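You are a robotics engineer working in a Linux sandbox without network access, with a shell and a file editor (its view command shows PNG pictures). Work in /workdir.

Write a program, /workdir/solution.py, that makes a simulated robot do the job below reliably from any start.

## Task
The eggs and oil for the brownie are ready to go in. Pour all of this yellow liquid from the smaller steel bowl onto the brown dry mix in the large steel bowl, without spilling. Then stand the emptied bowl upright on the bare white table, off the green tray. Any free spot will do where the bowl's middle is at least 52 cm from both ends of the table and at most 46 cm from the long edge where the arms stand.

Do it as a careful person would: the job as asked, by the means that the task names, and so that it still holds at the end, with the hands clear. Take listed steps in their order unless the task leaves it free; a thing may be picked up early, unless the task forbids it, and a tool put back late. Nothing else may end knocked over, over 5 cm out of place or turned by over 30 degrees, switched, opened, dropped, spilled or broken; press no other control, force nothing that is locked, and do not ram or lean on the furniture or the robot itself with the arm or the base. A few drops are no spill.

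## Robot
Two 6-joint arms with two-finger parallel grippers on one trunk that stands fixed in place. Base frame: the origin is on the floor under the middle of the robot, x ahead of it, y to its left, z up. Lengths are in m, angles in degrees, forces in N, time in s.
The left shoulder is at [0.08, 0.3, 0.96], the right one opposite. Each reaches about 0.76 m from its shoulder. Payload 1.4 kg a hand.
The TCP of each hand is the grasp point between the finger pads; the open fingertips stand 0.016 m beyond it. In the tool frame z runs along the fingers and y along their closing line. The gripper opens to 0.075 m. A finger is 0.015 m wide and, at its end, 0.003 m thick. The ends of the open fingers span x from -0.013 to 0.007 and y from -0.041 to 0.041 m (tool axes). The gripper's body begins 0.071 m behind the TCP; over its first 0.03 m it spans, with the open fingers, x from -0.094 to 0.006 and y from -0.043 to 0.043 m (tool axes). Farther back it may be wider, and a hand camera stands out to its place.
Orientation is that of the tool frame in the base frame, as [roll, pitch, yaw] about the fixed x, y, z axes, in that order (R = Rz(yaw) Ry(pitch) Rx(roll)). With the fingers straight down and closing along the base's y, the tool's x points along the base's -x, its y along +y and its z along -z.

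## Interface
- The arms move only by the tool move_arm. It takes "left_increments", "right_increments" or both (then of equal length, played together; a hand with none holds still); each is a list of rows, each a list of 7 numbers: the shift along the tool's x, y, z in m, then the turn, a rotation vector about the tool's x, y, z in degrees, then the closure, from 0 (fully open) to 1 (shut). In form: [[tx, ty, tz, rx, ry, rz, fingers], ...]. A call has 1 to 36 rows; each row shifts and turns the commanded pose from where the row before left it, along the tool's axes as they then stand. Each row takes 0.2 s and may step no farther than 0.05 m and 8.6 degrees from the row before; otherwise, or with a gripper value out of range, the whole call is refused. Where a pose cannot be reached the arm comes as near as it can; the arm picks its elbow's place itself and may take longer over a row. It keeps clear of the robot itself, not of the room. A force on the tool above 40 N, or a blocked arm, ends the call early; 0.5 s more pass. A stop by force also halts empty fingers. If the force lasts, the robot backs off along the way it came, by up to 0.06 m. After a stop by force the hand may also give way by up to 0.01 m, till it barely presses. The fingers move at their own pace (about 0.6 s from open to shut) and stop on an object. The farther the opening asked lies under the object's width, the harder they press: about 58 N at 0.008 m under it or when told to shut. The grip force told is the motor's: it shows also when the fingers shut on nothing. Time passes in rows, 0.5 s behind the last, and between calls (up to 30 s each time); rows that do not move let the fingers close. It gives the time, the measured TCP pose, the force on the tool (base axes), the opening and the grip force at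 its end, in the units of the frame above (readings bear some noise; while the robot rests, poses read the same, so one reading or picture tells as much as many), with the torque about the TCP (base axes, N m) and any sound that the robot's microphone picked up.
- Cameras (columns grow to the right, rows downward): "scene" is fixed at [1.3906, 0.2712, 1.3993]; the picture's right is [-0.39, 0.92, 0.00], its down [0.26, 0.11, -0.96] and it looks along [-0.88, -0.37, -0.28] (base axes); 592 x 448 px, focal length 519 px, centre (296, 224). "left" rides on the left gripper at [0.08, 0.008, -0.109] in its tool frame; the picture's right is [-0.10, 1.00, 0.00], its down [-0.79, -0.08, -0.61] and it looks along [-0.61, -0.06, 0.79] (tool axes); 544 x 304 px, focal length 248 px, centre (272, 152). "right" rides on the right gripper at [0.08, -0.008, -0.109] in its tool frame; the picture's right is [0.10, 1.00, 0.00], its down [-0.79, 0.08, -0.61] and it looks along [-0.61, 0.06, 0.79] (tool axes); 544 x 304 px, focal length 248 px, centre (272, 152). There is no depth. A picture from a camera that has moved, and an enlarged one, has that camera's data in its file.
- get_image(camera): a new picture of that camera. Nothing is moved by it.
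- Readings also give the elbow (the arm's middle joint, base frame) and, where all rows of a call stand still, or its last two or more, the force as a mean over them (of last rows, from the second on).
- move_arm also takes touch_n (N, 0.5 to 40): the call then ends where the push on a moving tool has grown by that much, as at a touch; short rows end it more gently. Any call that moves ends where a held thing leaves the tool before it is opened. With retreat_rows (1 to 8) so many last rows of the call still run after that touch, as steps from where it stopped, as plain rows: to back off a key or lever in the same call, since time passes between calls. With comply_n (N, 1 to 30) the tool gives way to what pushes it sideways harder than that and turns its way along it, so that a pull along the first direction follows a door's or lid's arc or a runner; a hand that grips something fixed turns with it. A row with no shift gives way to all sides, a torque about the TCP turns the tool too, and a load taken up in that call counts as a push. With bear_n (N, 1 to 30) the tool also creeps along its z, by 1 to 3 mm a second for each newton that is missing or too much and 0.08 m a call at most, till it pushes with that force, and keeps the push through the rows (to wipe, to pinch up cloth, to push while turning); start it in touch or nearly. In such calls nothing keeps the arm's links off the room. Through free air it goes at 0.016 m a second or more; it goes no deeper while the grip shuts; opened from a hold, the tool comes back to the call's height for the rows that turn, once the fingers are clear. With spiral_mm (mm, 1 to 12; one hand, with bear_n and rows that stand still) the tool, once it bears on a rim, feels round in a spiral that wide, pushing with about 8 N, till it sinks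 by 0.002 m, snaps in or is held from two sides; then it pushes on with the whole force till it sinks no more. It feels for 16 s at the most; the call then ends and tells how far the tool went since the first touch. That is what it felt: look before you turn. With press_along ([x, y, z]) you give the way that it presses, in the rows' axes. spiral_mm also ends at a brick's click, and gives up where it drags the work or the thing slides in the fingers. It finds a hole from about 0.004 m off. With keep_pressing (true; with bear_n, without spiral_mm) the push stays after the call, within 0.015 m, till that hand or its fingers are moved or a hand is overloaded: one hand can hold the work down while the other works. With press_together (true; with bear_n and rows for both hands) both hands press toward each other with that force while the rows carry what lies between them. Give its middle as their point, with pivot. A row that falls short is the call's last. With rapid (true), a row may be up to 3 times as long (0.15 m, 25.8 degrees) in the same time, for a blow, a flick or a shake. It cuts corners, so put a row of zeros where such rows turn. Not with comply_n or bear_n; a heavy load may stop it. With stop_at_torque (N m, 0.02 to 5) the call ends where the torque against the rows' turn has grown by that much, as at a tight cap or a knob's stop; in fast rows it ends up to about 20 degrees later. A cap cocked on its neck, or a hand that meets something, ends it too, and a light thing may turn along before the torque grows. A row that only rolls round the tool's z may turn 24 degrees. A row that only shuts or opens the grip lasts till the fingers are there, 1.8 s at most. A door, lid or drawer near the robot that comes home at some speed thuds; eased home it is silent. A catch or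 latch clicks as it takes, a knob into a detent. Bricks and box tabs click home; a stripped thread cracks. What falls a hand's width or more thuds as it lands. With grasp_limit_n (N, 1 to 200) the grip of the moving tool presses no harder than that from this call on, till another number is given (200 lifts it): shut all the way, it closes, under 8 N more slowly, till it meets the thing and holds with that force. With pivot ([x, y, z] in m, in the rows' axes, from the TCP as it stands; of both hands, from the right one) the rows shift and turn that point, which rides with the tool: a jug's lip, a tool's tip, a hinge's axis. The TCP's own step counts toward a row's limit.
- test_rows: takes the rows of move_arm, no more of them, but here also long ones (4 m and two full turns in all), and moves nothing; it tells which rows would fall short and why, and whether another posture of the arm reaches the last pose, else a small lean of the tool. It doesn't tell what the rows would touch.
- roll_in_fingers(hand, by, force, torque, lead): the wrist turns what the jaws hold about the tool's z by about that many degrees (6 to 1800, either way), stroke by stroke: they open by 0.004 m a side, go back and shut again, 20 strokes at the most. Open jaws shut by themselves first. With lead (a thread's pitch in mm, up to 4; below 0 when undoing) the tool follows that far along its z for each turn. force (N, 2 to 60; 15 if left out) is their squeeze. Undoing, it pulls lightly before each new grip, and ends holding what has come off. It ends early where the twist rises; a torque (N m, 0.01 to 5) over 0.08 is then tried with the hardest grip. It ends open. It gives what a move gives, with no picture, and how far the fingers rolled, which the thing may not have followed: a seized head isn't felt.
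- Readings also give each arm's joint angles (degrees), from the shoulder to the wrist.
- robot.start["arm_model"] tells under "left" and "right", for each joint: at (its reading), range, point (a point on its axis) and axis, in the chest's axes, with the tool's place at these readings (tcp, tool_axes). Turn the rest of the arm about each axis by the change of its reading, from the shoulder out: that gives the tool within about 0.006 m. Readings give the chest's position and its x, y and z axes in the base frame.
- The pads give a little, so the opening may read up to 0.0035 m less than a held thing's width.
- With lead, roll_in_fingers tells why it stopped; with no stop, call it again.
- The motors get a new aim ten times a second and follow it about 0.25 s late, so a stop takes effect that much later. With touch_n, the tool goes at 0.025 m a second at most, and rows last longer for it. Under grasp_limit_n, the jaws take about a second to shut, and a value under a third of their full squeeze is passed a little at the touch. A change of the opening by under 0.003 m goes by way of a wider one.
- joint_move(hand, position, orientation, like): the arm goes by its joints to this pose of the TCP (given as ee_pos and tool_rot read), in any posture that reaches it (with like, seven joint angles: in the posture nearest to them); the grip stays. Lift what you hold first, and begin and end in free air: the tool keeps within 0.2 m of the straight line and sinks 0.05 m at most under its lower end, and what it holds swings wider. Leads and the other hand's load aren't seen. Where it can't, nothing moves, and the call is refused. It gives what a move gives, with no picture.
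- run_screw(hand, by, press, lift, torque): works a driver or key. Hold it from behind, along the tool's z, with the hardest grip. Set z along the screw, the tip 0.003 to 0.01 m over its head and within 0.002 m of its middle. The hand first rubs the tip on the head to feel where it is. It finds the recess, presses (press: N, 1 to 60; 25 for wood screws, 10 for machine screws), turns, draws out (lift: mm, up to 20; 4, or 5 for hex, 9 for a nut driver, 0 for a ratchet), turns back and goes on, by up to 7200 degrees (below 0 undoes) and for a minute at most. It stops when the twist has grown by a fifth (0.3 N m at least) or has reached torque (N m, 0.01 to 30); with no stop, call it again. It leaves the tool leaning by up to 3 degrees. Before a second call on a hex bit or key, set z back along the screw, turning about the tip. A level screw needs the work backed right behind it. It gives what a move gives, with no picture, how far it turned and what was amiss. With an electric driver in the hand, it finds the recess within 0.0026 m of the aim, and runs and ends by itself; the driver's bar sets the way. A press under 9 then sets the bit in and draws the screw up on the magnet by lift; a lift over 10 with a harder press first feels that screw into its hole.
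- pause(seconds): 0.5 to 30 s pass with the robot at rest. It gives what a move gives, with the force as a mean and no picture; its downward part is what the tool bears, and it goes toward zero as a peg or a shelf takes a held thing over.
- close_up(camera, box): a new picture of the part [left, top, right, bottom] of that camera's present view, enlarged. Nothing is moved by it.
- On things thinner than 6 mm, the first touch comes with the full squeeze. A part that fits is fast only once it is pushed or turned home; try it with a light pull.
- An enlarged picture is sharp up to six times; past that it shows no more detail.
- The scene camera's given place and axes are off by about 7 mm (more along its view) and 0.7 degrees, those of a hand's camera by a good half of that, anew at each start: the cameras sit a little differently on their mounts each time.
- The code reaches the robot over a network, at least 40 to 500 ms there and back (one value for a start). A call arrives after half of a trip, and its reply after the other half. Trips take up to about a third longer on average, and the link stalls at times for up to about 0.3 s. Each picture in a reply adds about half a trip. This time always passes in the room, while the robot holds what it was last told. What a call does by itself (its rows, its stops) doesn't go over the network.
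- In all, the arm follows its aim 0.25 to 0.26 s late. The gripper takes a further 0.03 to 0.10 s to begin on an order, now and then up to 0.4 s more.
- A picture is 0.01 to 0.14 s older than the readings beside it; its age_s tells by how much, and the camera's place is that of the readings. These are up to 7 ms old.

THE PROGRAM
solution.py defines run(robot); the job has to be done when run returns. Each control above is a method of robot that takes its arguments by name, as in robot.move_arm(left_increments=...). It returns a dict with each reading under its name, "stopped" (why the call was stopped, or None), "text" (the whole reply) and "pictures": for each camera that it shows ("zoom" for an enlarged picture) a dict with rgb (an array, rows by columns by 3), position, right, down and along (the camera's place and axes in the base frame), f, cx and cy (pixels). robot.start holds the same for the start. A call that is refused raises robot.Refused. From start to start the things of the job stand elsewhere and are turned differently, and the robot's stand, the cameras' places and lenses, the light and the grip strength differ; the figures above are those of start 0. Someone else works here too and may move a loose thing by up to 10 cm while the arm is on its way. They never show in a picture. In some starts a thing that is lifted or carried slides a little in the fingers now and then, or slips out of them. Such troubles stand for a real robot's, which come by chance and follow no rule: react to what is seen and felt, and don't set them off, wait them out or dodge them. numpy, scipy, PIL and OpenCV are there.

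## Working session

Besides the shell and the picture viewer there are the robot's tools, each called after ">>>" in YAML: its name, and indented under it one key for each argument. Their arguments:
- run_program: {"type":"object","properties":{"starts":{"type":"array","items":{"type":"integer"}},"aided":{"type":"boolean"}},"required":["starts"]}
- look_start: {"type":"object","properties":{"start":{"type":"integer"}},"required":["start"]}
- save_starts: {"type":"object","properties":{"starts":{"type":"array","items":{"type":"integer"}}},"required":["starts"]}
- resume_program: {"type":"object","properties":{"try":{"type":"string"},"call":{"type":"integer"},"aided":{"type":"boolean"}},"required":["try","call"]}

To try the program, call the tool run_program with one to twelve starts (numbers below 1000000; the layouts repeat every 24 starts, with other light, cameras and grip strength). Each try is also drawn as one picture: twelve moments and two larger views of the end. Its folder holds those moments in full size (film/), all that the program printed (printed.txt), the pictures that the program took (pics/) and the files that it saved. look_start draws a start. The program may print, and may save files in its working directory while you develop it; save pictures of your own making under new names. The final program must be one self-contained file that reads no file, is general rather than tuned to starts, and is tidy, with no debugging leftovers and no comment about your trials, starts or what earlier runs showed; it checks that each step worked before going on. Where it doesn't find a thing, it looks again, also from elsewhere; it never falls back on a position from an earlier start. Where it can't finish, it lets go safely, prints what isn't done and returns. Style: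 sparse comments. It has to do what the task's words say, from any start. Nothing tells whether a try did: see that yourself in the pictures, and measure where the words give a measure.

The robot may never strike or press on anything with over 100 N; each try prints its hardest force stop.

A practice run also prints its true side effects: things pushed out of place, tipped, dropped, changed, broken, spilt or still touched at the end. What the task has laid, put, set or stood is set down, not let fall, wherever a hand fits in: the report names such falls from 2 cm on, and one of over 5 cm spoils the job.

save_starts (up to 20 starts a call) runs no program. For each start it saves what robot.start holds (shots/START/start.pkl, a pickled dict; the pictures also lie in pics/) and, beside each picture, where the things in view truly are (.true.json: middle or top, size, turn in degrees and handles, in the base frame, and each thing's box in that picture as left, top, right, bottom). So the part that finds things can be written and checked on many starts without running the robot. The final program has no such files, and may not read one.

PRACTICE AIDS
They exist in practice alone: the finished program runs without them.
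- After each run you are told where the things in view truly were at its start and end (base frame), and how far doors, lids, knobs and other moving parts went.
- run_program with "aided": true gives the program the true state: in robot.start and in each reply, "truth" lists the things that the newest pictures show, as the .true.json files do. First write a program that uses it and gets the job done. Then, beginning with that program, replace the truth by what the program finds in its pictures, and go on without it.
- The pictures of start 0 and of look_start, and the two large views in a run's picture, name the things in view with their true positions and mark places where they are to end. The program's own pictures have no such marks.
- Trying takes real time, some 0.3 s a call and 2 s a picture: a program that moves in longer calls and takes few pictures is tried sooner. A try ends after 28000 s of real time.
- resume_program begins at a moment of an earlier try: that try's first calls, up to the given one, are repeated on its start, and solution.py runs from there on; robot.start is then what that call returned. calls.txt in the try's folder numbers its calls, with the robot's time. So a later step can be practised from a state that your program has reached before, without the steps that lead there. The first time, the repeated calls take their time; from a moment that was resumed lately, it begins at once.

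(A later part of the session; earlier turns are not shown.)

View /tmp/a.png

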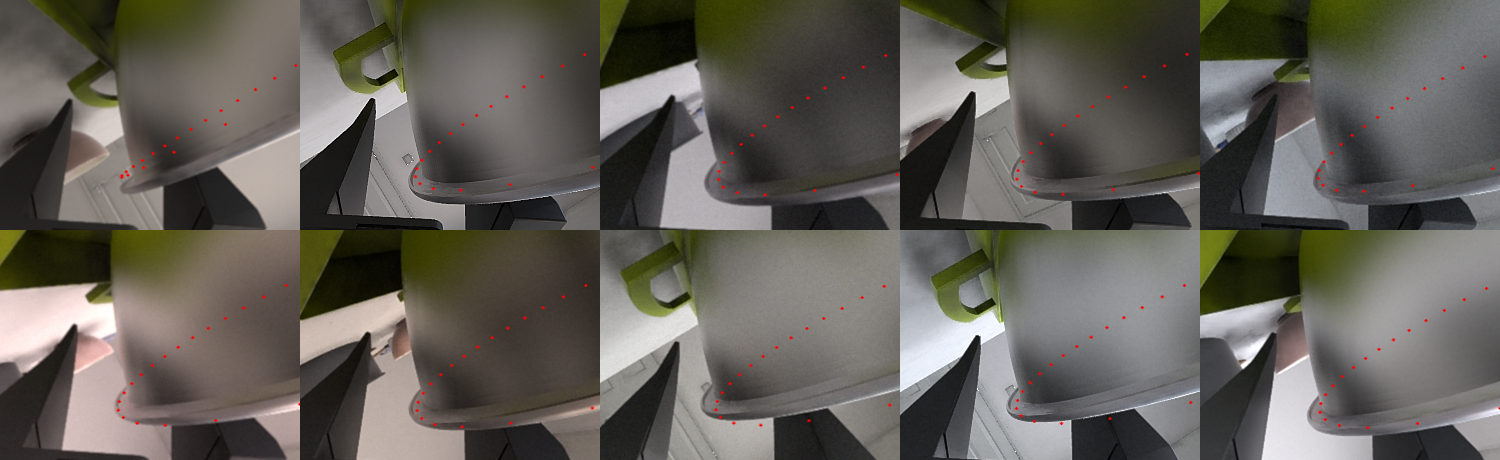

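```bash
cd /workdir/dev && cat build.sh && wc -l p*.py dbg.py && cat p1_geom.py dbg.py p2_vision.py
```

```text
cd /workdir/dev && cat p1_geom.py dbg.py p2_vision.py p3_table.py p4_arm.py p5_plan.py p6_job.py > ../solution.py && python3 -c "exec(open('../solution.py').read())" && (python3 -m pyflakes ../solution.py 2>/dev/null; true)
  123 p1_geom.py
  171 p2_vision.py
  122 p3_table.py
  212 p4_arm.py
   96 p5_plan.py
  289 p6_job.py
   72 dbg.py
 1085 total
"""Pours the liquid from the small steel bowl onto the dry mix and stands that bowl on the table."""
from collections import namedtuple
from copy import copy

import cv2
import numpy as np
from scipy import ndimage
from scipy.optimize import least_squares
from scipy.spatial import cKDTree
from scipy.spatial.transform import Rotation

X, Y, Z = np.eye(3)
inv = np.linalg.inv

TABLE_Z, TABLE_LENGTH, TABLE_WIDTH = 0.9, 1.85, 0.8
END_DISTANCE, EDGE_DISTANCE = 0.52, 0.46
TRAY_FLOOR, TRAY_HEIGHT, THING_HEIGHT = 0.004, 0.03, 0.08

# A bowl's frame lies in the middle of its flange ring, z up. The profile is (depth below it, radius).
Bowl = namedtuple("Bowl", "radius flange height profile")
SMALL = Bowl(0.1046, 0.0049, 0.090,
             ((0.0, 0.1095), (0.008, 0.099), (0.03, 0.091), (0.06, 0.078), (0.08, 0.066), (0.09, 0.05)))
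LARGE = Bowl(0.1345, 0.0055, 0.113,
             ((0.0, 0.14), (0.008, 0.129), (0.04, 0.118), (0.075, 0.102), (0.1, 0.086), (0.113, 0.065)))
FLANGE_HALF_HEIGHT = 0.002

# Doubts are standard deviations of a pose: three in metres, three in degrees.
SCENE_DOUBT = np.array([0.008] * 3 + [0.6] * 3)
HAND_DOUBT = np.array([0.008] * 3 + [3.0] * 3)
STANDING_DOUBT = np.array([0.03, 0.03, 0.0005, 0.1, 0.1, 0.01])
KNOWN_DOUBT = np.array([0.001] * 3 + [0.1] * 3)
# Spans bound a search for a pose, in the same units.
ANYWHERE = np.array([0.3, 0.55, 0.024, 0.5, 0.5, 0.01])
NEARBY = np.array([0.13, 0.13, 0.006, 1.5, 1.5, 0.01])
IN_HAND = np.array([0.035, 0.035, 0.035, 10, 10, 10])


class Trouble(Exception):
    """A step can't be carried out."""


class Upset(Trouble):
    """Something has changed, and the job has to be taken up anew."""


# ---------------------------------------------------------------- geometry

def norm(v):
    return np.linalg.norm(v, axis=-1)


def unit(v):
    return v / np.maximum(norm(v), 1e-12)[..., None]


def frame(R=np.eye(3), p=(0, 0, 0)):
    R, p = np.asarray(R, float), np.asarray(p, float)
    T = np.zeros(np.broadcast_shapes(R.shape[:-2], p.shape[:-1]) + (4, 4))
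    T[..., :3, :3], T[..., :3, 3], T[..., 3, 3] = R, p, 1
    return T


def shift(p):
    return frame(p=p)


def spin(axis, degrees, p=(0, 0, 0)):
    a = np.radians(degrees)
    R = np.zeros(np.shape(a) + (3, 3))
    i, j = (axis + 1) % 3, (axis + 2) % 3
    R[..., axis, axis] = 1
    R[..., i, i] = R[..., j, j] = np.cos(a)
    R[..., j, i], R[..., i, j] = np.sin(a), -np.sin(a)
    return frame(R, p)


def step(x):
    """The frame of a shift and a rotation vector in degrees."""
    x = np.asarray(x, float)
    return frame(Rotation.from_rotvec(x[..., 3:], degrees=True).as_matrix(), x[..., :3])


def between(A, B):
    D = inv(A) @ B
    return np.concatenate([D[..., :3, 3], Rotation.from_matrix(D[..., :3, :3]).as_rotvec(degrees=True)], -1)


def glide(A, B, n=8):
    return A @ step(np.linspace(0, 1, n + 1)[1:, None] * between(A, B))


def nudge(T, x):
    """T shifted along, and turned on the spot about, the base's axes."""
    S = step(x)
    return frame(S[..., :3, :3] @ T[..., :3, :3], T[..., :3, 3] + S[..., :3, 3])


def carry(T, points):
    return points @ np.swapaxes(T[..., :3, :3], -1, -2) + T[..., None, :3, 3]


def circle(n):
    a = np.arange(n) * 2 * np.pi / n
    return np.stack([np.cos(a), np.sin(a), 0 * a], -1)


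def tilt(T):
    return np.degrees(np.arccos(np.clip(T[..., 2, 2], -1, 1)))


def bearing(v):
    return np.degrees(np.arctan2(v[..., 1], v[..., 0]))


def wrap(degrees):
    return (degrees + 180) % 360 - 180


def segment_distance(p, a, b):
    u = np.clip(np.sum((p - a) * (b - a), -1) / np.sum((b - a) ** 2, -1), 0, 1)
    return norm(p - a - u[..., None] * (b - a))


import pickle, time
np.set_printoptions(precision=3, suppress=True, linewidth=200)
class DBG:
    log = []
    truth = {}
    n = 0
    w0 = time.time()
    dry = False
    off = np.zeros(3)
    t0 = time.process_time()
    @staticmethod
    def wrap(robot):
        class W:
            start = robot.start; Refused = robot.Refused
            def __getattr__(self, k):
                def f(**kw):
                    r = getattr(robot, k)(**kw); DBG.n += 1; DBG.note(r); return r
                return f
        DBG.keep('start', start=robot.start); DBG.note(robot.start)
        return W()
    @staticmethod
    def note(r):
        for x in r.get('truth', []):
            o = DBG.truth.get(x['name'])
            if o and 'centre' in x and 'ring' not in x['name'] and x['name'] not in ('lid', 'fork', 'spoon') and not (x['name'].startswith('small') and DBG.holding) and norm(np.array(o['centre']) - x['centre']) > 0.004:
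                print('  !! moved', DBG.n, x['name'], o['centre'], x['centre'], x.get('yaw'), x.get('tilt'))
            DBG.truth[x['name']] = x
            if x['name'] == 'cake tin': DBG.table = np.array(x['centre'][:2]) + [.105, .535]
    holding = False
    @staticmethod
    def say(*a):
        print(*[round(float(x), 3) if isinstance(x, (float, np.floating)) else x for x in a])
    @staticmethod
    def keep(kind, **kw):
        DBG.log.append(dict(kind=kind, n=DBG.n, **kw))
    @staticmethod
    def pack(v):
        return dict(rgb=v.rgb.astype('u1'), f=v.f, centre=v.centre, nominal=v.nominal, pose=v.pose)
    @staticmethod
    def survey(job, views):
        DBG.keep('survey', views=[DBG.pack(v) for v in views], small=job.small, large=job.large, scene=DBG.pack(job.scene))
        if 'large mixing bowl' in DBG.truth:
            DBG.off[:2] = (job.large[:2, 3] - DBG.truth['large mixing bowl']['centre'][:2] + job.small[:2, 3] - DBG.truth['small mixing bowl']['centre'][:2]) / 2
    @staticmethod
    def err(bowl, T):
        t = DBG.truth.get('small mixing bowl' if bowl is SMALL else 'large mixing bowl')
        if not t: return ''
        return 'TRUE-this %s tilt %.0f/%.0f' % (((t['centre'] + DBG.off - (T @ [0, 0, -.044 if bowl is SMALL else -.056, 1])[:3]) * 1000).round(), t['tilt'], tilt(T))
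    @staticmethod
    def held(job):
        print('      held', DBG.err(SMALL, job.small), 'room', job.arm.solve(job.arm.command)[1].round())
    @staticmethod
    def draw(tag, views, bowls):
        DBG.keep('draw', tag=tag, views=[DBG.pack(v) for v in views], bowls=[(b is SMALL, T) for b, T in bowls], truth=dict(DBG.truth))
    @staticmethod
    def fit(job, tag, bowl, T, old, score, views):
        print('    ', DBG.n, tag, 'S' if bowl is SMALL else 'L', 'd', ((T - old)[:3, 3] * 1000).round(), tilt(inv(old) @ T).round(1), 'sc %.2f' % score, np.array([v.score(bowl, T) for v in views]).round(2), DBG.err(bowl, T))
        if bowl is SMALL: DBG.draw(tag, views, [(bowl, T), (LARGE, job.large)])
    @staticmethod
    def move(arm, n):
        r = arm.reply; M = arm.measured(); D = arm.tool()
        DBG.holding = 0.003 < arm.reading('width') < 0.03
        DBG.keep('move', side=arm.side, q=arm.q.copy(), cmd=arm.command, meas=M, load=arm.load, load_at=arm.load_at, trim=arm.trim.copy(), reply={k: v for k, v in r.items() if k != 'pictures'})
        ex = [l for l in r['text'].split('\n') if not l.startswith(('left_', 'right_', 'chest', 'clock')) and 'joints allow' not in l]
        if arm.reading('width') > 0.001 or ex or r['stopped'] or arm.load:
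            print('  ', DBG.n, arm.side[0], n, 't', r['clock'], '(%d)' % (time.time() - DBG.w0), 'e', ((M - D)[:3, 3] * 1000).round(), 'lag', arm.lag().round(1), 'ld %.1f' % arm.load,
              'w', arm.reading('width'), round(arm.reading('finger_force')), r['stopped'] or '', ex or '')
    @staticmethod
    def save():
        pickle.dump(DBG.log, open('log.pkl', 'wb'))
        print('cpu', round(time.process_time() - DBG.t0))
        print(' ' * 2500)
# ---------------------------------------------------------------- rims in pictures

class View:
    """A picture with the camera's pose as read (nominal) and as corrected (pose)."""

    def __init__(self, picture, pose=None):
        self.rgb = np.asarray(picture["rgb"], np.float32)
        self.f, self.centre = picture["f"], np.array([picture["cx"], picture["cy"]]) - 0.5
        axes = np.stack([picture[k] for k in ("right", "down", "along")], 1)
        self.nominal = frame(Rotation.from_matrix(axes).as_matrix(), picture["position"])
        self.pose = self.nominal if pose is None else pose
        # Bare steel is bright in blue, where the tray, the mix and the liquid are dark.
        self.blue = np.log(cv2.GaussianBlur(self.rgb[..., 2], (0, 0), max(0.6, self.f / 1500)) + 30)

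    def pixels(self, local):
        return local[..., :2] * (self.f / np.maximum(local[..., 2:], 1e-3)) + self.centre

    def project(self, points):
        return self.pixels(carry(inv(self.pose), points))

    def score(self, bowl, T):
        return rim_score(self, inv(self.pose) @ T, bowl)

    @staticmethod
    def sample(image, uv):
        """Values at the pixels uv, NaN outside of the picture."""
        flat = np.clip(uv, -10, 1e4).astype(np.float32).reshape(-1, 2)
        padded = np.resize(flat, (-(-len(flat) // 1024), 1024, 2))
        out = cv2.remap(image, padded, None, cv2.INTER_LINEAR, borderValue=(np.nan,) * 4)
        return out.reshape((-1,) + image.shape[2:])[:len(flat)].reshape(uv.shape[:-1] + image.shape[2:])


def unmasked(local, view):
    """How far points in a hand camera's frame lie inside its picture and beside the shut fingers."""
    u, v = (local[..., k] / np.maximum(local[..., 2], 1e-3) for k in (0, 1))
    limit = view.centre / view.f
    past = np.minimum(0.85 * (abs(u) - 0.6 * (v + 0.21)), 0.36 - v)
    return np.minimum.reduce([limit[0] - abs(u), limit[1] - abs(v), np.maximum(past, abs(u) - 0.62)])


def band(local, bowl, n):
    """The flange of a bowl posed in the camera's frame: its middle line, outward direction and half width."""
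    radial = circle(n) @ np.swapaxes(local[..., :3, :3], -1, -2)
    axis, middle = local[..., None, :3, 2], local[..., None, :3, 3]
    points = middle + bowl.radius * radial
    r, z = np.sum(points * radial, -1, keepdims=True), np.sum(points * axis, -1, keepdims=True)
    length = np.hypot(r, z)
    out_r, out_z = abs(z) / length, -np.sign(z) * r / length
    return points, out_r * radial + out_z * axis, np.hypot(bowl.flange * out_r, FLANGE_HALF_HEIGHT * out_z)


def rim_score(view, local, bowl, n=40):
    """From 0 to 1: how much of the flange shows as a bright ring round a darker inside."""
    points, out, half = band(local, bowl, n)
    reach = out * (half + 0.003 + points[..., 2:] / view.f)
    inner, on, outer = (view.sample(view.blue, view.pixels(points + k * reach)) for k in (-1, 0, 1))
    score = 0.6 * np.clip((on - inner) / 0.35, -0.5, 1) + 0.4 * np.clip((on - outer) / 0.25, -0.1, 1)
    return np.nan_to_num(score).mean(-1)


def search(score, seeds, spread):
    """Climbs from the best of the seeds to the top of score."""
    rng = np.random.default_rng(0)
    values = np.concatenate([score(part) for part in np.array_split(seeds, 1 + len(seeds) // 2000)])
    for k in range(9):
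        best = np.argsort(-values)[:max(12, 100 >> k // 2)]
        seeds, values = seeds[best], values[best]
        a, b, c = seeds[rng.integers(len(seeds), size=(3, 700))]
        new = a + (b - c) * rng.uniform(0, 1, (700, 1)) ** 2 + rng.normal(size=a.shape) * spread * 0.7 ** k
        seeds, values = np.r_[seeds, new], np.r_[values, score(new)]
    return seeds[values.argmax()], values.max()


def rim_rays(view, local, bowl, reach):
    """Sight lines through the middle of the flange, sought within reach of where it is expected."""
    n, pitch = 96, 0.0004
    points, out, half = band(local, bowl, n)
    offsets = np.arange(-reach, reach + pitch / 2, pitch)
    blur = np.maximum(0.001, 0.8 * points[:, 2:] / view.f)

    def at(extra):
        return view.sample(view.blue, view.pixels(points[:, None] + out[:, None] * (offsets + extra)[..., None]))

    rise, fall = at(blur - half) - at(-blur - half), at(half - blur) - at(half + blur)
    response = np.nan_to_num(np.sqrt(np.maximum(rise, 0) + 0.02) * np.sqrt(np.maximum(fall, -0.3 * fall) + 0.02))
    best = response.argmax(1)
    strength = response[np.arange(n), best]
    index = np.flatnonzero((strength > 0.06) & (best > 0) & (best < len(offsets) - 1))
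    rays = unit(points + out * offsets[best, None])
    return index, rays[index], np.minimum(1, strength[index] / 0.2), n


def rim_misfit(local, bowl, found):
    index, rays, _, n = found
    points, out, _ = band(local, bowl, n)
    return np.sum(rays * out[index], -1) * norm(points[index])


def standing(bowl, xy, floor=TRAY_FLOOR):
    return shift([xy[0], xy[1], TABLE_Z + floor + bowl.height])


def ring(bowl, T, n=10):
    return carry(T, bowl.profile[0][1] * circle(n))


def seek(views, bowl, T, span):
    """The pose within span of T where the bowl's rim matches the views best, and its score."""
    def score(x):
        poses, out = nudge(T, x), abs(x) / span
        return (np.mean([rim_score(view, inv(view.pose) @ poses, bowl) for view in views], 0)
                - 0.01 * np.sum(out ** 2, -1) - np.maximum(0, out.max(-1) - 1))

    seeds = np.random.default_rng(0).uniform(-span, span, (int(8000 + 3e5 * span[0] * span[1]), 6))
    x, value = search(score, np.vstack([seeds, 0 * span]), np.minimum(span / 4, [0.003] * 3 + [1] * 3))
    return nudge(T, x), value


def aim(view, bowls, doubt=HAND_DOUBT):
    """Turns a camera's pose till the rims of the given (bowl, pose) pairs match. Gives the score."""
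    def score(x):
        to_camera = inv(nudge(view.nominal, x))
        prior = np.sum((x / doubt) ** 2, -1)
        return np.mean([rim_score(view, to_camera @ T, bowl) for bowl, T in bowls], 0) - 0.004 * prior

    x, value = search(score, np.random.default_rng(0).normal(size=(16000, 6)) * doubt * 1.2, 0.25 * doubt)
    view.pose = nudge(view.nominal, x)
    return value


def adjust(views, bowls):
    """Fits cameras, as (view, prior pose, doubt), and bowls, as (bowl, pose, doubt), to the rims seen.

    Corrects the views and gives the bowls' poses.
    """
    priors = np.array([item[1] for item in views + bowls])
    doubts = np.array([item[2] for item in views + bowls])
    x = np.zeros(doubts.shape)
    for k, (view, prior, doubt) in enumerate(views):
        d = between(prior, view.pose)
        x[k] = np.r_[prior[:3, :3] @ d[:3], prior[:3, :3] @ d[3:]] / doubt
    poses = nudge(priors, x * doubts)
    for reach in (0.006, 0.004, 0.0025):
        seen = []
        for i, (view, _, _) in enumerate(views):
            for j, (bowl, _, _) in enumerate(bowls, len(views)):
                local = inv(poses[i]) @ poses[j]
                if reach > 0.005 or rim_score(view, local, bowl) > 0.25:
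                    seen.append((i, j, bowl, rim_rays(view, local, bowl, reach)))

        def misfit(flat):
            T = nudge(priors, flat.reshape(-1, 6) * doubts)
            parts = [found[2] * np.arctan(rim_misfit(inv(T[i]) @ T[j], bowl, found) / 0.001)
                     for i, j, bowl, found in seen]
            return np.concatenate(parts + [flat])

        x = least_squares(misfit, x.ravel(), max_nfev=25).x.reshape(-1, 6)
        poses = nudge(priors, x * doubts)
    for (view, _, _), T in zip(views, poses):
        view.pose = T
    return list(poses[len(views):])


def locate(views, bowl, T, span):
    """Like seek, with a fine fit. The views stay as they are."""
    T, _ = seek(views, bowl, T, span)
    views = [copy(view) for view in views]
    T, = adjust([(view, view.pose, KNOWN_DOUBT) for view in views], [(bowl, T, span / 3)])
    return T, np.mean([view.score(bowl, T) for view in views])
```

```bash
cd /workdir/dev && cat p3_table.py p4_arm.py
```

```text
# ---------------------------------------------------------------- the table

CELL = 0.004
GRID = np.stack(np.meshgrid(np.arange(0.15, 1.25, CELL), np.arange(-1.3, 1.3, CELL), [TABLE_Z],
                            indexing="ij"), -1)[:, :, 0]


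def on_grid(values, points):
    index = (points[..., :2] - GRID[0, 0, :2]) / CELL
    return ndimage.map_coordinates(values.astype(np.float32), index.reshape(-1, 2).T, order=1,
                                   mode="nearest").reshape(points.shape[:-1])


def distance_to(mask):
    return CELL * cv2.distanceTransform((~mask).astype(np.uint8), cv2.DIST_L2, cv2.DIST_MASK_PRECISE)


def patches(mask, area):
    """The connected parts of the mask that are larger than area."""
    labels, _ = ndimage.label(mask)
    return mask & (np.bincount(labels.ravel())[labels] * CELL ** 2 > area)


def is_green(rgb):
    r, g, b = np.moveaxis(rgb, -1, 0)
    return (g > 1.05 * r) & (g > 1.8 * b) & (g > 35)


def is_yellow(rgb):
    r, g, b = np.moveaxis(rgb, -1, 0)
    return (g > 0.62 * r) & (g < 1.08 * r) & (g > 1.9 * b) & (g > 50)


def is_brown(rgb):
    r, g, b = np.moveaxis(rgb, -1, 0)
    return (r > 1.2 * g) & (r > 1.4 * b)


def hidden_by(eye, points, bowl, T):
    """Which of the points the bowl at T hides from the eye."""
    eye, points = carry(inv(T), eye[None])[0], carry(inv(T), points)
    hidden = np.zeros(points.shape[:-1], bool)
    for depth in np.linspace(0, bowl.height, 7):
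        u = (-depth - eye[2]) / (points[..., 2] - eye[2] + 1e-9)
        off = norm(eye[:2] + u[..., None] * (points[..., :2] - eye[:2]))
        hidden |= (u > 0) & (u < 1.001) & (off < np.interp(depth, *zip(*bowl.profile)) + 0.003)
    return hidden


def block_gap(aside, above):
    """The distance from a block, given how far a point lies beside and above it."""
    return np.hypot(np.maximum(aside, 0), np.maximum(above, 0)) + np.minimum(np.maximum(aside, above), 0)


class Sheet:
    """A hand's view laid flat on the table's plane, with the cells that look like bare table or like the tray."""

    def __init__(self, view, bowls):
        eye, local = view.pose[:3, 3], carry(inv(view.pose), GRID)
        soft = cv2.GaussianBlur(view.rgb, (0, 0), 1.0)
        slope = np.hypot(*np.gradient(np.log(soft + 10).mean(-1)))
        flat = view.sample(np.dstack([soft, slope]), view.pixels(local))
        flat[np.any([hidden_by(eye, GRID, *item) for item in bowls], 0)] = np.nan
        rgb, slope = flat[..., :3], flat[..., 3]
        close = np.isfinite(slope) & (norm(local) < 0.85)
        self.seen = close & (unmasked(local, view) > 0)
        self.green = patches(close & is_green(rgb), 0.0003)
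        self.light = np.log(rgb + 10).mean(-1)
        hue = np.log(rgb + 10) - self.light[..., None]
        grey = self.seen & (abs(GRID[..., 0] - 0.7) < 0.3) & (abs(GRID[..., 1]) < 0.7) & (norm(hue) < 0.2)
        self.bare = self.white = np.zeros_like(close)
        if grey.sum() > 300:
            level = np.percentile(self.light[grey], 75)
            tint = np.median(hue[grey & (abs(self.light - level) < 0.1)], 0)
            self.white = (norm(hue - tint) < 0.05) & (self.light > level - 0.4)
            plain = distance_to(distance_to(~(self.white & (slope < 0.022))) > 0.016) <= 0.016
            self.bare = close & patches(~patches(~plain, 0.0006), 0.025)


def border_lengths(sheets, inward, offsets):
    """How much of each line across inward shows as a step from the white table down to something darker."""
    lines = offsets[:, None, None] * inward + np.arange(-1.2, 1.2, 0.015)[:, None] * np.cross(Z, inward)
    lengths = 0
    for sheet in sheets:
        drop = on_grid(sheet.light, lines + 0.008 * inward) - on_grid(sheet.light, lines - 0.008 * inward)
        backed = on_grid(sheet.white, lines + 0.008 * inward) * on_grid(sheet.white, lines + 0.028 * inward)
        lengths = lengths + 0.015 * np.nansum(backed * np.tanh((np.maximum(drop, 0) / 0.12) ** 2), 1)
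    return ndimage.gaussian_filter1d(lengths, 0.008 / abs(offsets[1] - offsets[0]))


class Table:
    """Maps of the distance from low and from taller things, and of the room to stand the small bowl."""

    def __init__(self, views, bowls):
        sheets = [Sheet(view, bowls) for view in views]
        turns = spin(2, np.arange(-5, 5.1, 1))[:, :3, :3]
        offsets = np.arange(0.18, min(T[0, 3] for _, T in bowls) - 0.03, CELL)
        edges = np.array([border_lengths(sheets, R[:, 0], offsets) for R in turns])
        i, j = np.unravel_index(edges.argmax(), edges.shape)
        across, along, _ = turns[i].T
        middles = np.arange(-0.3, 0.3, CELL)
        ends = sum(ndimage.gaussian_filter1d(border_lengths(sheets, k * along, k * middles - TABLE_LENGTH / 2), 3)
                   for k in (-1, 1))
        DBG.say("table", offsets[j], i - 5, edges.max(), "middle", middles[ends.argmax()], ends.max(), ends[abs(middles - middles[ends.argmax()]) > 0.05].max())  # DBG
        if edges.max() < 0.3 or ends.max() < 0.12:
            raise Upset("the table's edge and ends weren't found")
        depth = GRID @ across - offsets[j]
        from_ends = TABLE_LENGTH / 2 - abs(GRID @ along - middles[ends.argmax()])
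        bare, green, seen = (np.any([getattr(s, name) for s in sheets], 0) for name in ("bare", "green", "seen"))
        covered = ~bare & (depth > 0.03) & (from_ends > 0)
        low = (green & ~bare) | (covered & ~seen)
        self.low = distance_to(low)
        self.tall = distance_to(patches(covered & (self.low > 0.03), 0.0008))
        self.room = np.minimum.reduce([self.low - 0.078, self.tall - 0.09, depth - 0.06,
                                       EDGE_DISTANCE - 0.015 - depth, from_ends - END_DISTANCE - 0.025])

    def gap(self, points):
        height = points[..., 2] - TABLE_Z
        return np.minimum.reduce([height, block_gap(on_grid(self.low, points), height - TRAY_HEIGHT),
                                  block_gap(on_grid(self.tall, points), height - THING_HEIGHT)])


# ---------------------------------------------------------------- arms

# Joints: base yaw, shoulder, elbow, wrist pitch, wrist yaw, roll.
LOWER, UPPER = np.array([[-148, -88, 20, -88, -88, -118], [148, 118, 175, 88, 88, 118]])
WRIST_BEND = 132  # of pitch and yaw together, beyond which the hand nears the forearm
STIFFNESS = np.array([80, 80, 80, 10, 10, 10])
SHOULDER, UPPER_ARM, FOREARM, WRIST = 0.02, 0.264, np.array([0.245, 0, 0.06]), 0.074
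TOOL = spin(1, 90, [0.1663, 0, -0.044])
REST = np.array([0, -38, 92, 75, 0, 0.0])
OPENING = 0.075
CAMERA_BOX = np.array([[0.087, 0, -0.118]])


def hand_balls(closure):
    """Balls (x, y, z, radius) in the tool frame that cover the gripper and its camera."""
    half = OPENING * (1 - closure) / 2
    finger = [(-0.003, 0.002, 0.006, 0.012), (-0.02, 0.004, -0.028, 0.022),
              (-0.015, 0.015, -0.06, 0.025), (-0.07, 0.015, -0.06, 0.025)]
    return np.array([(x, side * (half + y), z, r) for x, y, z, r in finger for side in (-1, 1)]
                    + [(-0.044, 0, -0.1, 0.055), (-0.044, 0, -0.166, 0.055), (0.04, 0, -0.112, 0.015),
                       (*CAMERA_BOX[0], 0.022)])


def joint_room(q):
    """Degrees left to the joints' limits, and to postures with the wrist over the base's axis."""
    upper, fore, hand = np.moveaxis(np.radians(np.cumsum(q[..., 1:4] - [0, 90, 0], -1)), -1, 0)
    out = (SHOULDER + UPPER_ARM * np.sin(upper) + FOREARM[0] * np.cos(fore) + FOREARM[2] * np.sin(fore)
           + WRIST * np.cos(hand))
    return np.minimum.reduce([np.minimum(q - LOWER, UPPER - q).min(-1), 400 * (out - 0.045),
                              WRIST_BEND - abs(q[..., 3]) - abs(q[..., 4])])


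class Arm:
    def __init__(self, robot, side):
        self.robot, self.side, self.sign = robot, side, 1 if side == "left" else -1
        points = np.array(robot.start["arm_model"][side]["point"]) + robot.start["chest position"]
        self.base = np.array([*points[0, :2], points[1, 2]])
        self.reply = robot.start
        self.command = self.measured()
        self.camera = View(robot.start["pictures"][side])
        self.mount = inv(self.command) @ self.camera.nominal
        self.q = self.solve(self.command)[0]
        self.closure, self.load, self.load_at, self.trim = 0.0, 0.0, np.zeros(3), np.zeros(6)
        self.drift, self.skew = np.zeros(3), np.eye(4)

    def reading(self, name):
        return self.reply[f"{self.side}_{name}"]

    def measured(self):
        return frame(Rotation.from_euler("xyz", self.reading("tool_rot"), degrees=True).as_matrix(),
                     self.reading("ee_pos"))

    def links(self, q):
        parts = [spin(2, q[..., 0], self.base), spin(1, q[..., 1], SHOULDER * X),
                 spin(1, q[..., 2] - 90, UPPER_ARM * Z), spin(1, q[..., 3], FOREARM),
                 spin(2, q[..., 4], WRIST * X), spin(0, q[..., 5]), TOOL]
        for k in range(1, 7):
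            parts[k] = parts[k - 1] @ parts[k]
        return parts

    def tool(self, q=None):
        return self.links(self.q if q is None else q)[6]

    def solve(self, T):
        """Joint angles for tool poses, and the room left to the arm's limits, in degrees."""
        wrist = T @ inv(TOOL)
        w = wrist[..., :3, 3] - self.base
        yaw = bearing(w)
        M = spin(2, -yaw) @ wrist
        pitch = np.arctan2(-M[..., 2, 0], M[..., 0, 0])
        u, v = norm(w[..., :2]) - SHOULDER - WRIST * np.cos(pitch), w[..., 2] + WRIST * np.sin(pitch)
        d, a, b = np.hypot(u, v), UPPER_ARM, norm(FOREARM)
        upper = np.pi / 2 - np.arctan2(v, u) - np.arccos(np.clip((a * a + d * d - b * b) / (2 * a * d), -1, 1))
        fore = (np.arccos(np.clip((b * b + d * d - a * a) / (2 * b * d), -1, 1)) - np.arctan2(v, u)
                + np.arctan2(FOREARM[2], FOREARM[0]))
        q = np.degrees(np.stack([np.radians(yaw), upper, fore - upper + np.pi / 2, pitch - fore,
                                 np.arcsin(np.clip(M[..., 1, 0], -1, 1)),
                                 np.arctan2(-M[..., 1, 2], M[..., 1, 1])], -1))
        return q, np.minimum(joint_room(q), 500 * (a + b - d))

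    def posture(self, T):
        """Like solve, for the poses that the tool is truly to have."""
        return self.solve(shift(-self.drift) @ T @ inv(self.skew))

    def truly(self, T):
        return shift(self.drift) @ T @ self.skew

    def look(self, pose=None):
        return View(self.robot.get_image(camera=self.side)["pictures"][self.side], pose)

    def calibrate(self, view):
        """Learns from a corrected view how the true tool lies to the one that is read."""
        read, true = view.nominal @ inv(self.mount), view.pose @ inv(self.mount)
        self.drift, self.skew = (true - read)[:3, 3], frame(read[:3, :3].T @ true[:3, :3])

    def balls(self, q, closure=1.0):
        """Centres and radii of balls that cover the hand and the forearm."""
        links, hand = self.links(q), hand_balls(closure)
        forearm = carry(links[2], np.linspace(0, 1, 5)[:, None] * FOREARM)
        return np.concatenate([carry(links[6], hand[:, :3]), forearm], -2), np.r_[hand[:, 3], [0.05] * 5]

    def self_gap(self, q):
        """The gap between the camera and its own arm, or between the arm and the trunk's post."""
        links = self.links(q)
        box = carry(links[6], CAMERA_BOX)[..., 0, :]
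        shoulder, elbow, wrist = (links[k][..., :3, 3] for k in (1, 2, 3))
        own = np.minimum(segment_distance(box, shoulder, elbow), segment_distance(box, elbow, wrist)) - 0.06
        centres, radii = self.balls(q, 0.0)
        return np.minimum(own, (norm(centres[..., :2]) - radii).min(-1) - 0.04)

    def sag(self, q):
        """How far each joint yields, in degrees, to one newton of load."""
        links = self.links(q)
        at = carry(links[6], self.load_at[None])[..., 0, :]
        torque = [np.sum(np.cross(at - T[..., :3, 3], -Z) * T[..., :3, axis], -1)
                  for T, axis in zip(links, (2, 1, 1, 1, 2, 0))]
        return np.degrees(np.stack(torque, -1) / STIFFNESS)

    def lag(self):
        return self.q - self.solve(self.measured())[0]

    def retrim(self):
        return np.clip(self.trim + 0.7 * self.lag(), -6, 6)

    def line(self, goal):
        return self.posture(glide(self.truly(self.tool()), goal))[0]

    def follow(self, path, speed=0.1, load=None, trim=None):
        """Moves through joint postures with soft starts and stops, leading the sag under the load."""
        path = np.vstack([self.q, path])
        knots = np.linspace(0, 1, len(path))
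        load = self.load if load is None else load
        loads = np.r_[self.load, load] if np.ndim(load) else self.load + knots * (load - self.load)
        trims = self.trim + knots[:, None] * (0 if trim is None else trim - self.trim)
        states = np.c_[path, trims, loads]

        def state(u):
            return np.stack([np.interp(u, knots, column) for column in states.T], -1)

        def command(s):
            return self.tool(np.clip(s[:, :6] + s[:, 6:12] - s[:, 12:] * self.sag(s[:, :6]), LOWER + 1, UPPER - 1))

        u = np.linspace(0, 1, 400)
        poses = command(state(u))
        d = between(poses[:-1], poses[1:])
        length = np.r_[0, np.cumsum(np.maximum(norm(d[:, :3]), norm(d[:, 3:]) / 220) + 1e-9)]
        rows = max(2, int(np.ceil(length[-1] / (0.2 * speed) * 1.35)))
        calls = -(-rows // 36)
        n = -(-rows // calls)
        pace = np.minimum(1, 4 * np.minimum(np.arange(n) + 0.5, n - 0.5 - np.arange(n)) / n)
        for k in range(calls):
            s = state(np.interp((k + np.cumsum(pace) / pace.sum()) / calls * length[-1], length, u))
            self.q, self.trim, self.load = s[-1, :6], s[-1, 6:12], s[-1, 12]
            self.send(command(s))

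    def send(self, poses):
        steps = between(np.concatenate([[self.command], poses[:-1]]), poses)
        rows = [row + [self.closure] for row in steps.tolist()]
        self.reply = self.robot.move_arm(**{f"{self.side}_increments": rows})
        self.command = poses[-1]
        DBG.move(self, len(rows))  # DBG
        if self.reply["stopped"] or "out of reach" in self.reply["text"]:
            self.q, self.trim = self.solve(self.measured())[0], np.zeros(6)
            self.command = self.tool(self.q - self.load * self.sag(self.q))
            raise Trouble(f"the {self.side} arm stopped early ({self.reply['stopped'] or 'out of reach'})")

    def settle(self):
        """Takes out what is left between the wanted and the measured posture."""
        self.follow([self.q], 0.03, trim=self.retrim())

    def grip(self, closure, rows=4):
        self.closure = closure
        self.send(np.array([self.command] * rows))

    def travel(self, goal, gap):
        """Takes the empty hand to a posture, on an arc that keeps the given gap function positive."""
        u = np.linspace(0, 1, 21)[1:, None]
        bows = np.random.default_rng(0).normal(size=(300, 1, 6)) * np.linspace(0, 30, 300)[:, None, None]
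        paths = self.q + u * (goal - self.q) + 4 * u * (1 - u) * bows
        clear = np.minimum.reduce([gap(paths), self.self_gap(paths) + 0.01, joint_room(paths) / 200])
        best = (np.exp(-clear / 0.012).sum(1) + norm(bows[:, 0]) / 30).argmin()
        DBG.say("travel", self.side, clear[best].min(), clear[best, [0, -1]], bows[best, 0].round())  # DBG
        self.follow(paths[best], 0.17)

    def shown(self, q, points):
        """The share of the points that the camera shows at the postures q."""
        return np.clip(unmasked(carry(inv(self.tool(q) @ self.mount), points), self.camera) / 0.08, 0, 1).mean(-1)

    def viewpoint(self, groups, near, gap):
        """A posture that shows the weighted groups of points past the shut fingers, from close to near."""
        middle = np.mean([points.mean(0) for points, _ in groups], 0)

        def posture(x):
            along = unit(middle + x[..., 3:6] - x[..., :3])
            right = unit(np.cross(along, Y))
            eye = frame(np.stack([right, np.cross(along, right), along], -1), x[..., :3]) @ spin(2, x[..., 6])
            return self.solve(eye @ inv(self.mount))

        def rate(x):
            q, room = posture(x)
            short = np.maximum(0, [0.003 * (8 - room), 0.03 - self.self_gap(q), 0.01 - gap(q)]).sum(0)
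            return (sum(weight * self.shown(q, points) for points, weight in groups)
                    - norm((x[:, :3] - near) * [2, 2, 5]) - 60 * short)

        spread = np.array([0.07, 0.1, 0.06, 0.1, 0.1, 0, 30])
        x = np.random.default_rng(0).normal(size=(60000, 7)) * spread + [0.22, 0.8 * self.base[1], 1.35, 0, 0, 0, 0]
        x[:, 6] = np.linspace(-180, 180, len(x))
        best, value = search(rate, x[posture(x)[1] > 3][:8000], spread / 3)
        DBG.say("viewpoint", self.side, best[:3], value, posture(best)[0].round())  # DBG
        return posture(best)[0]
```

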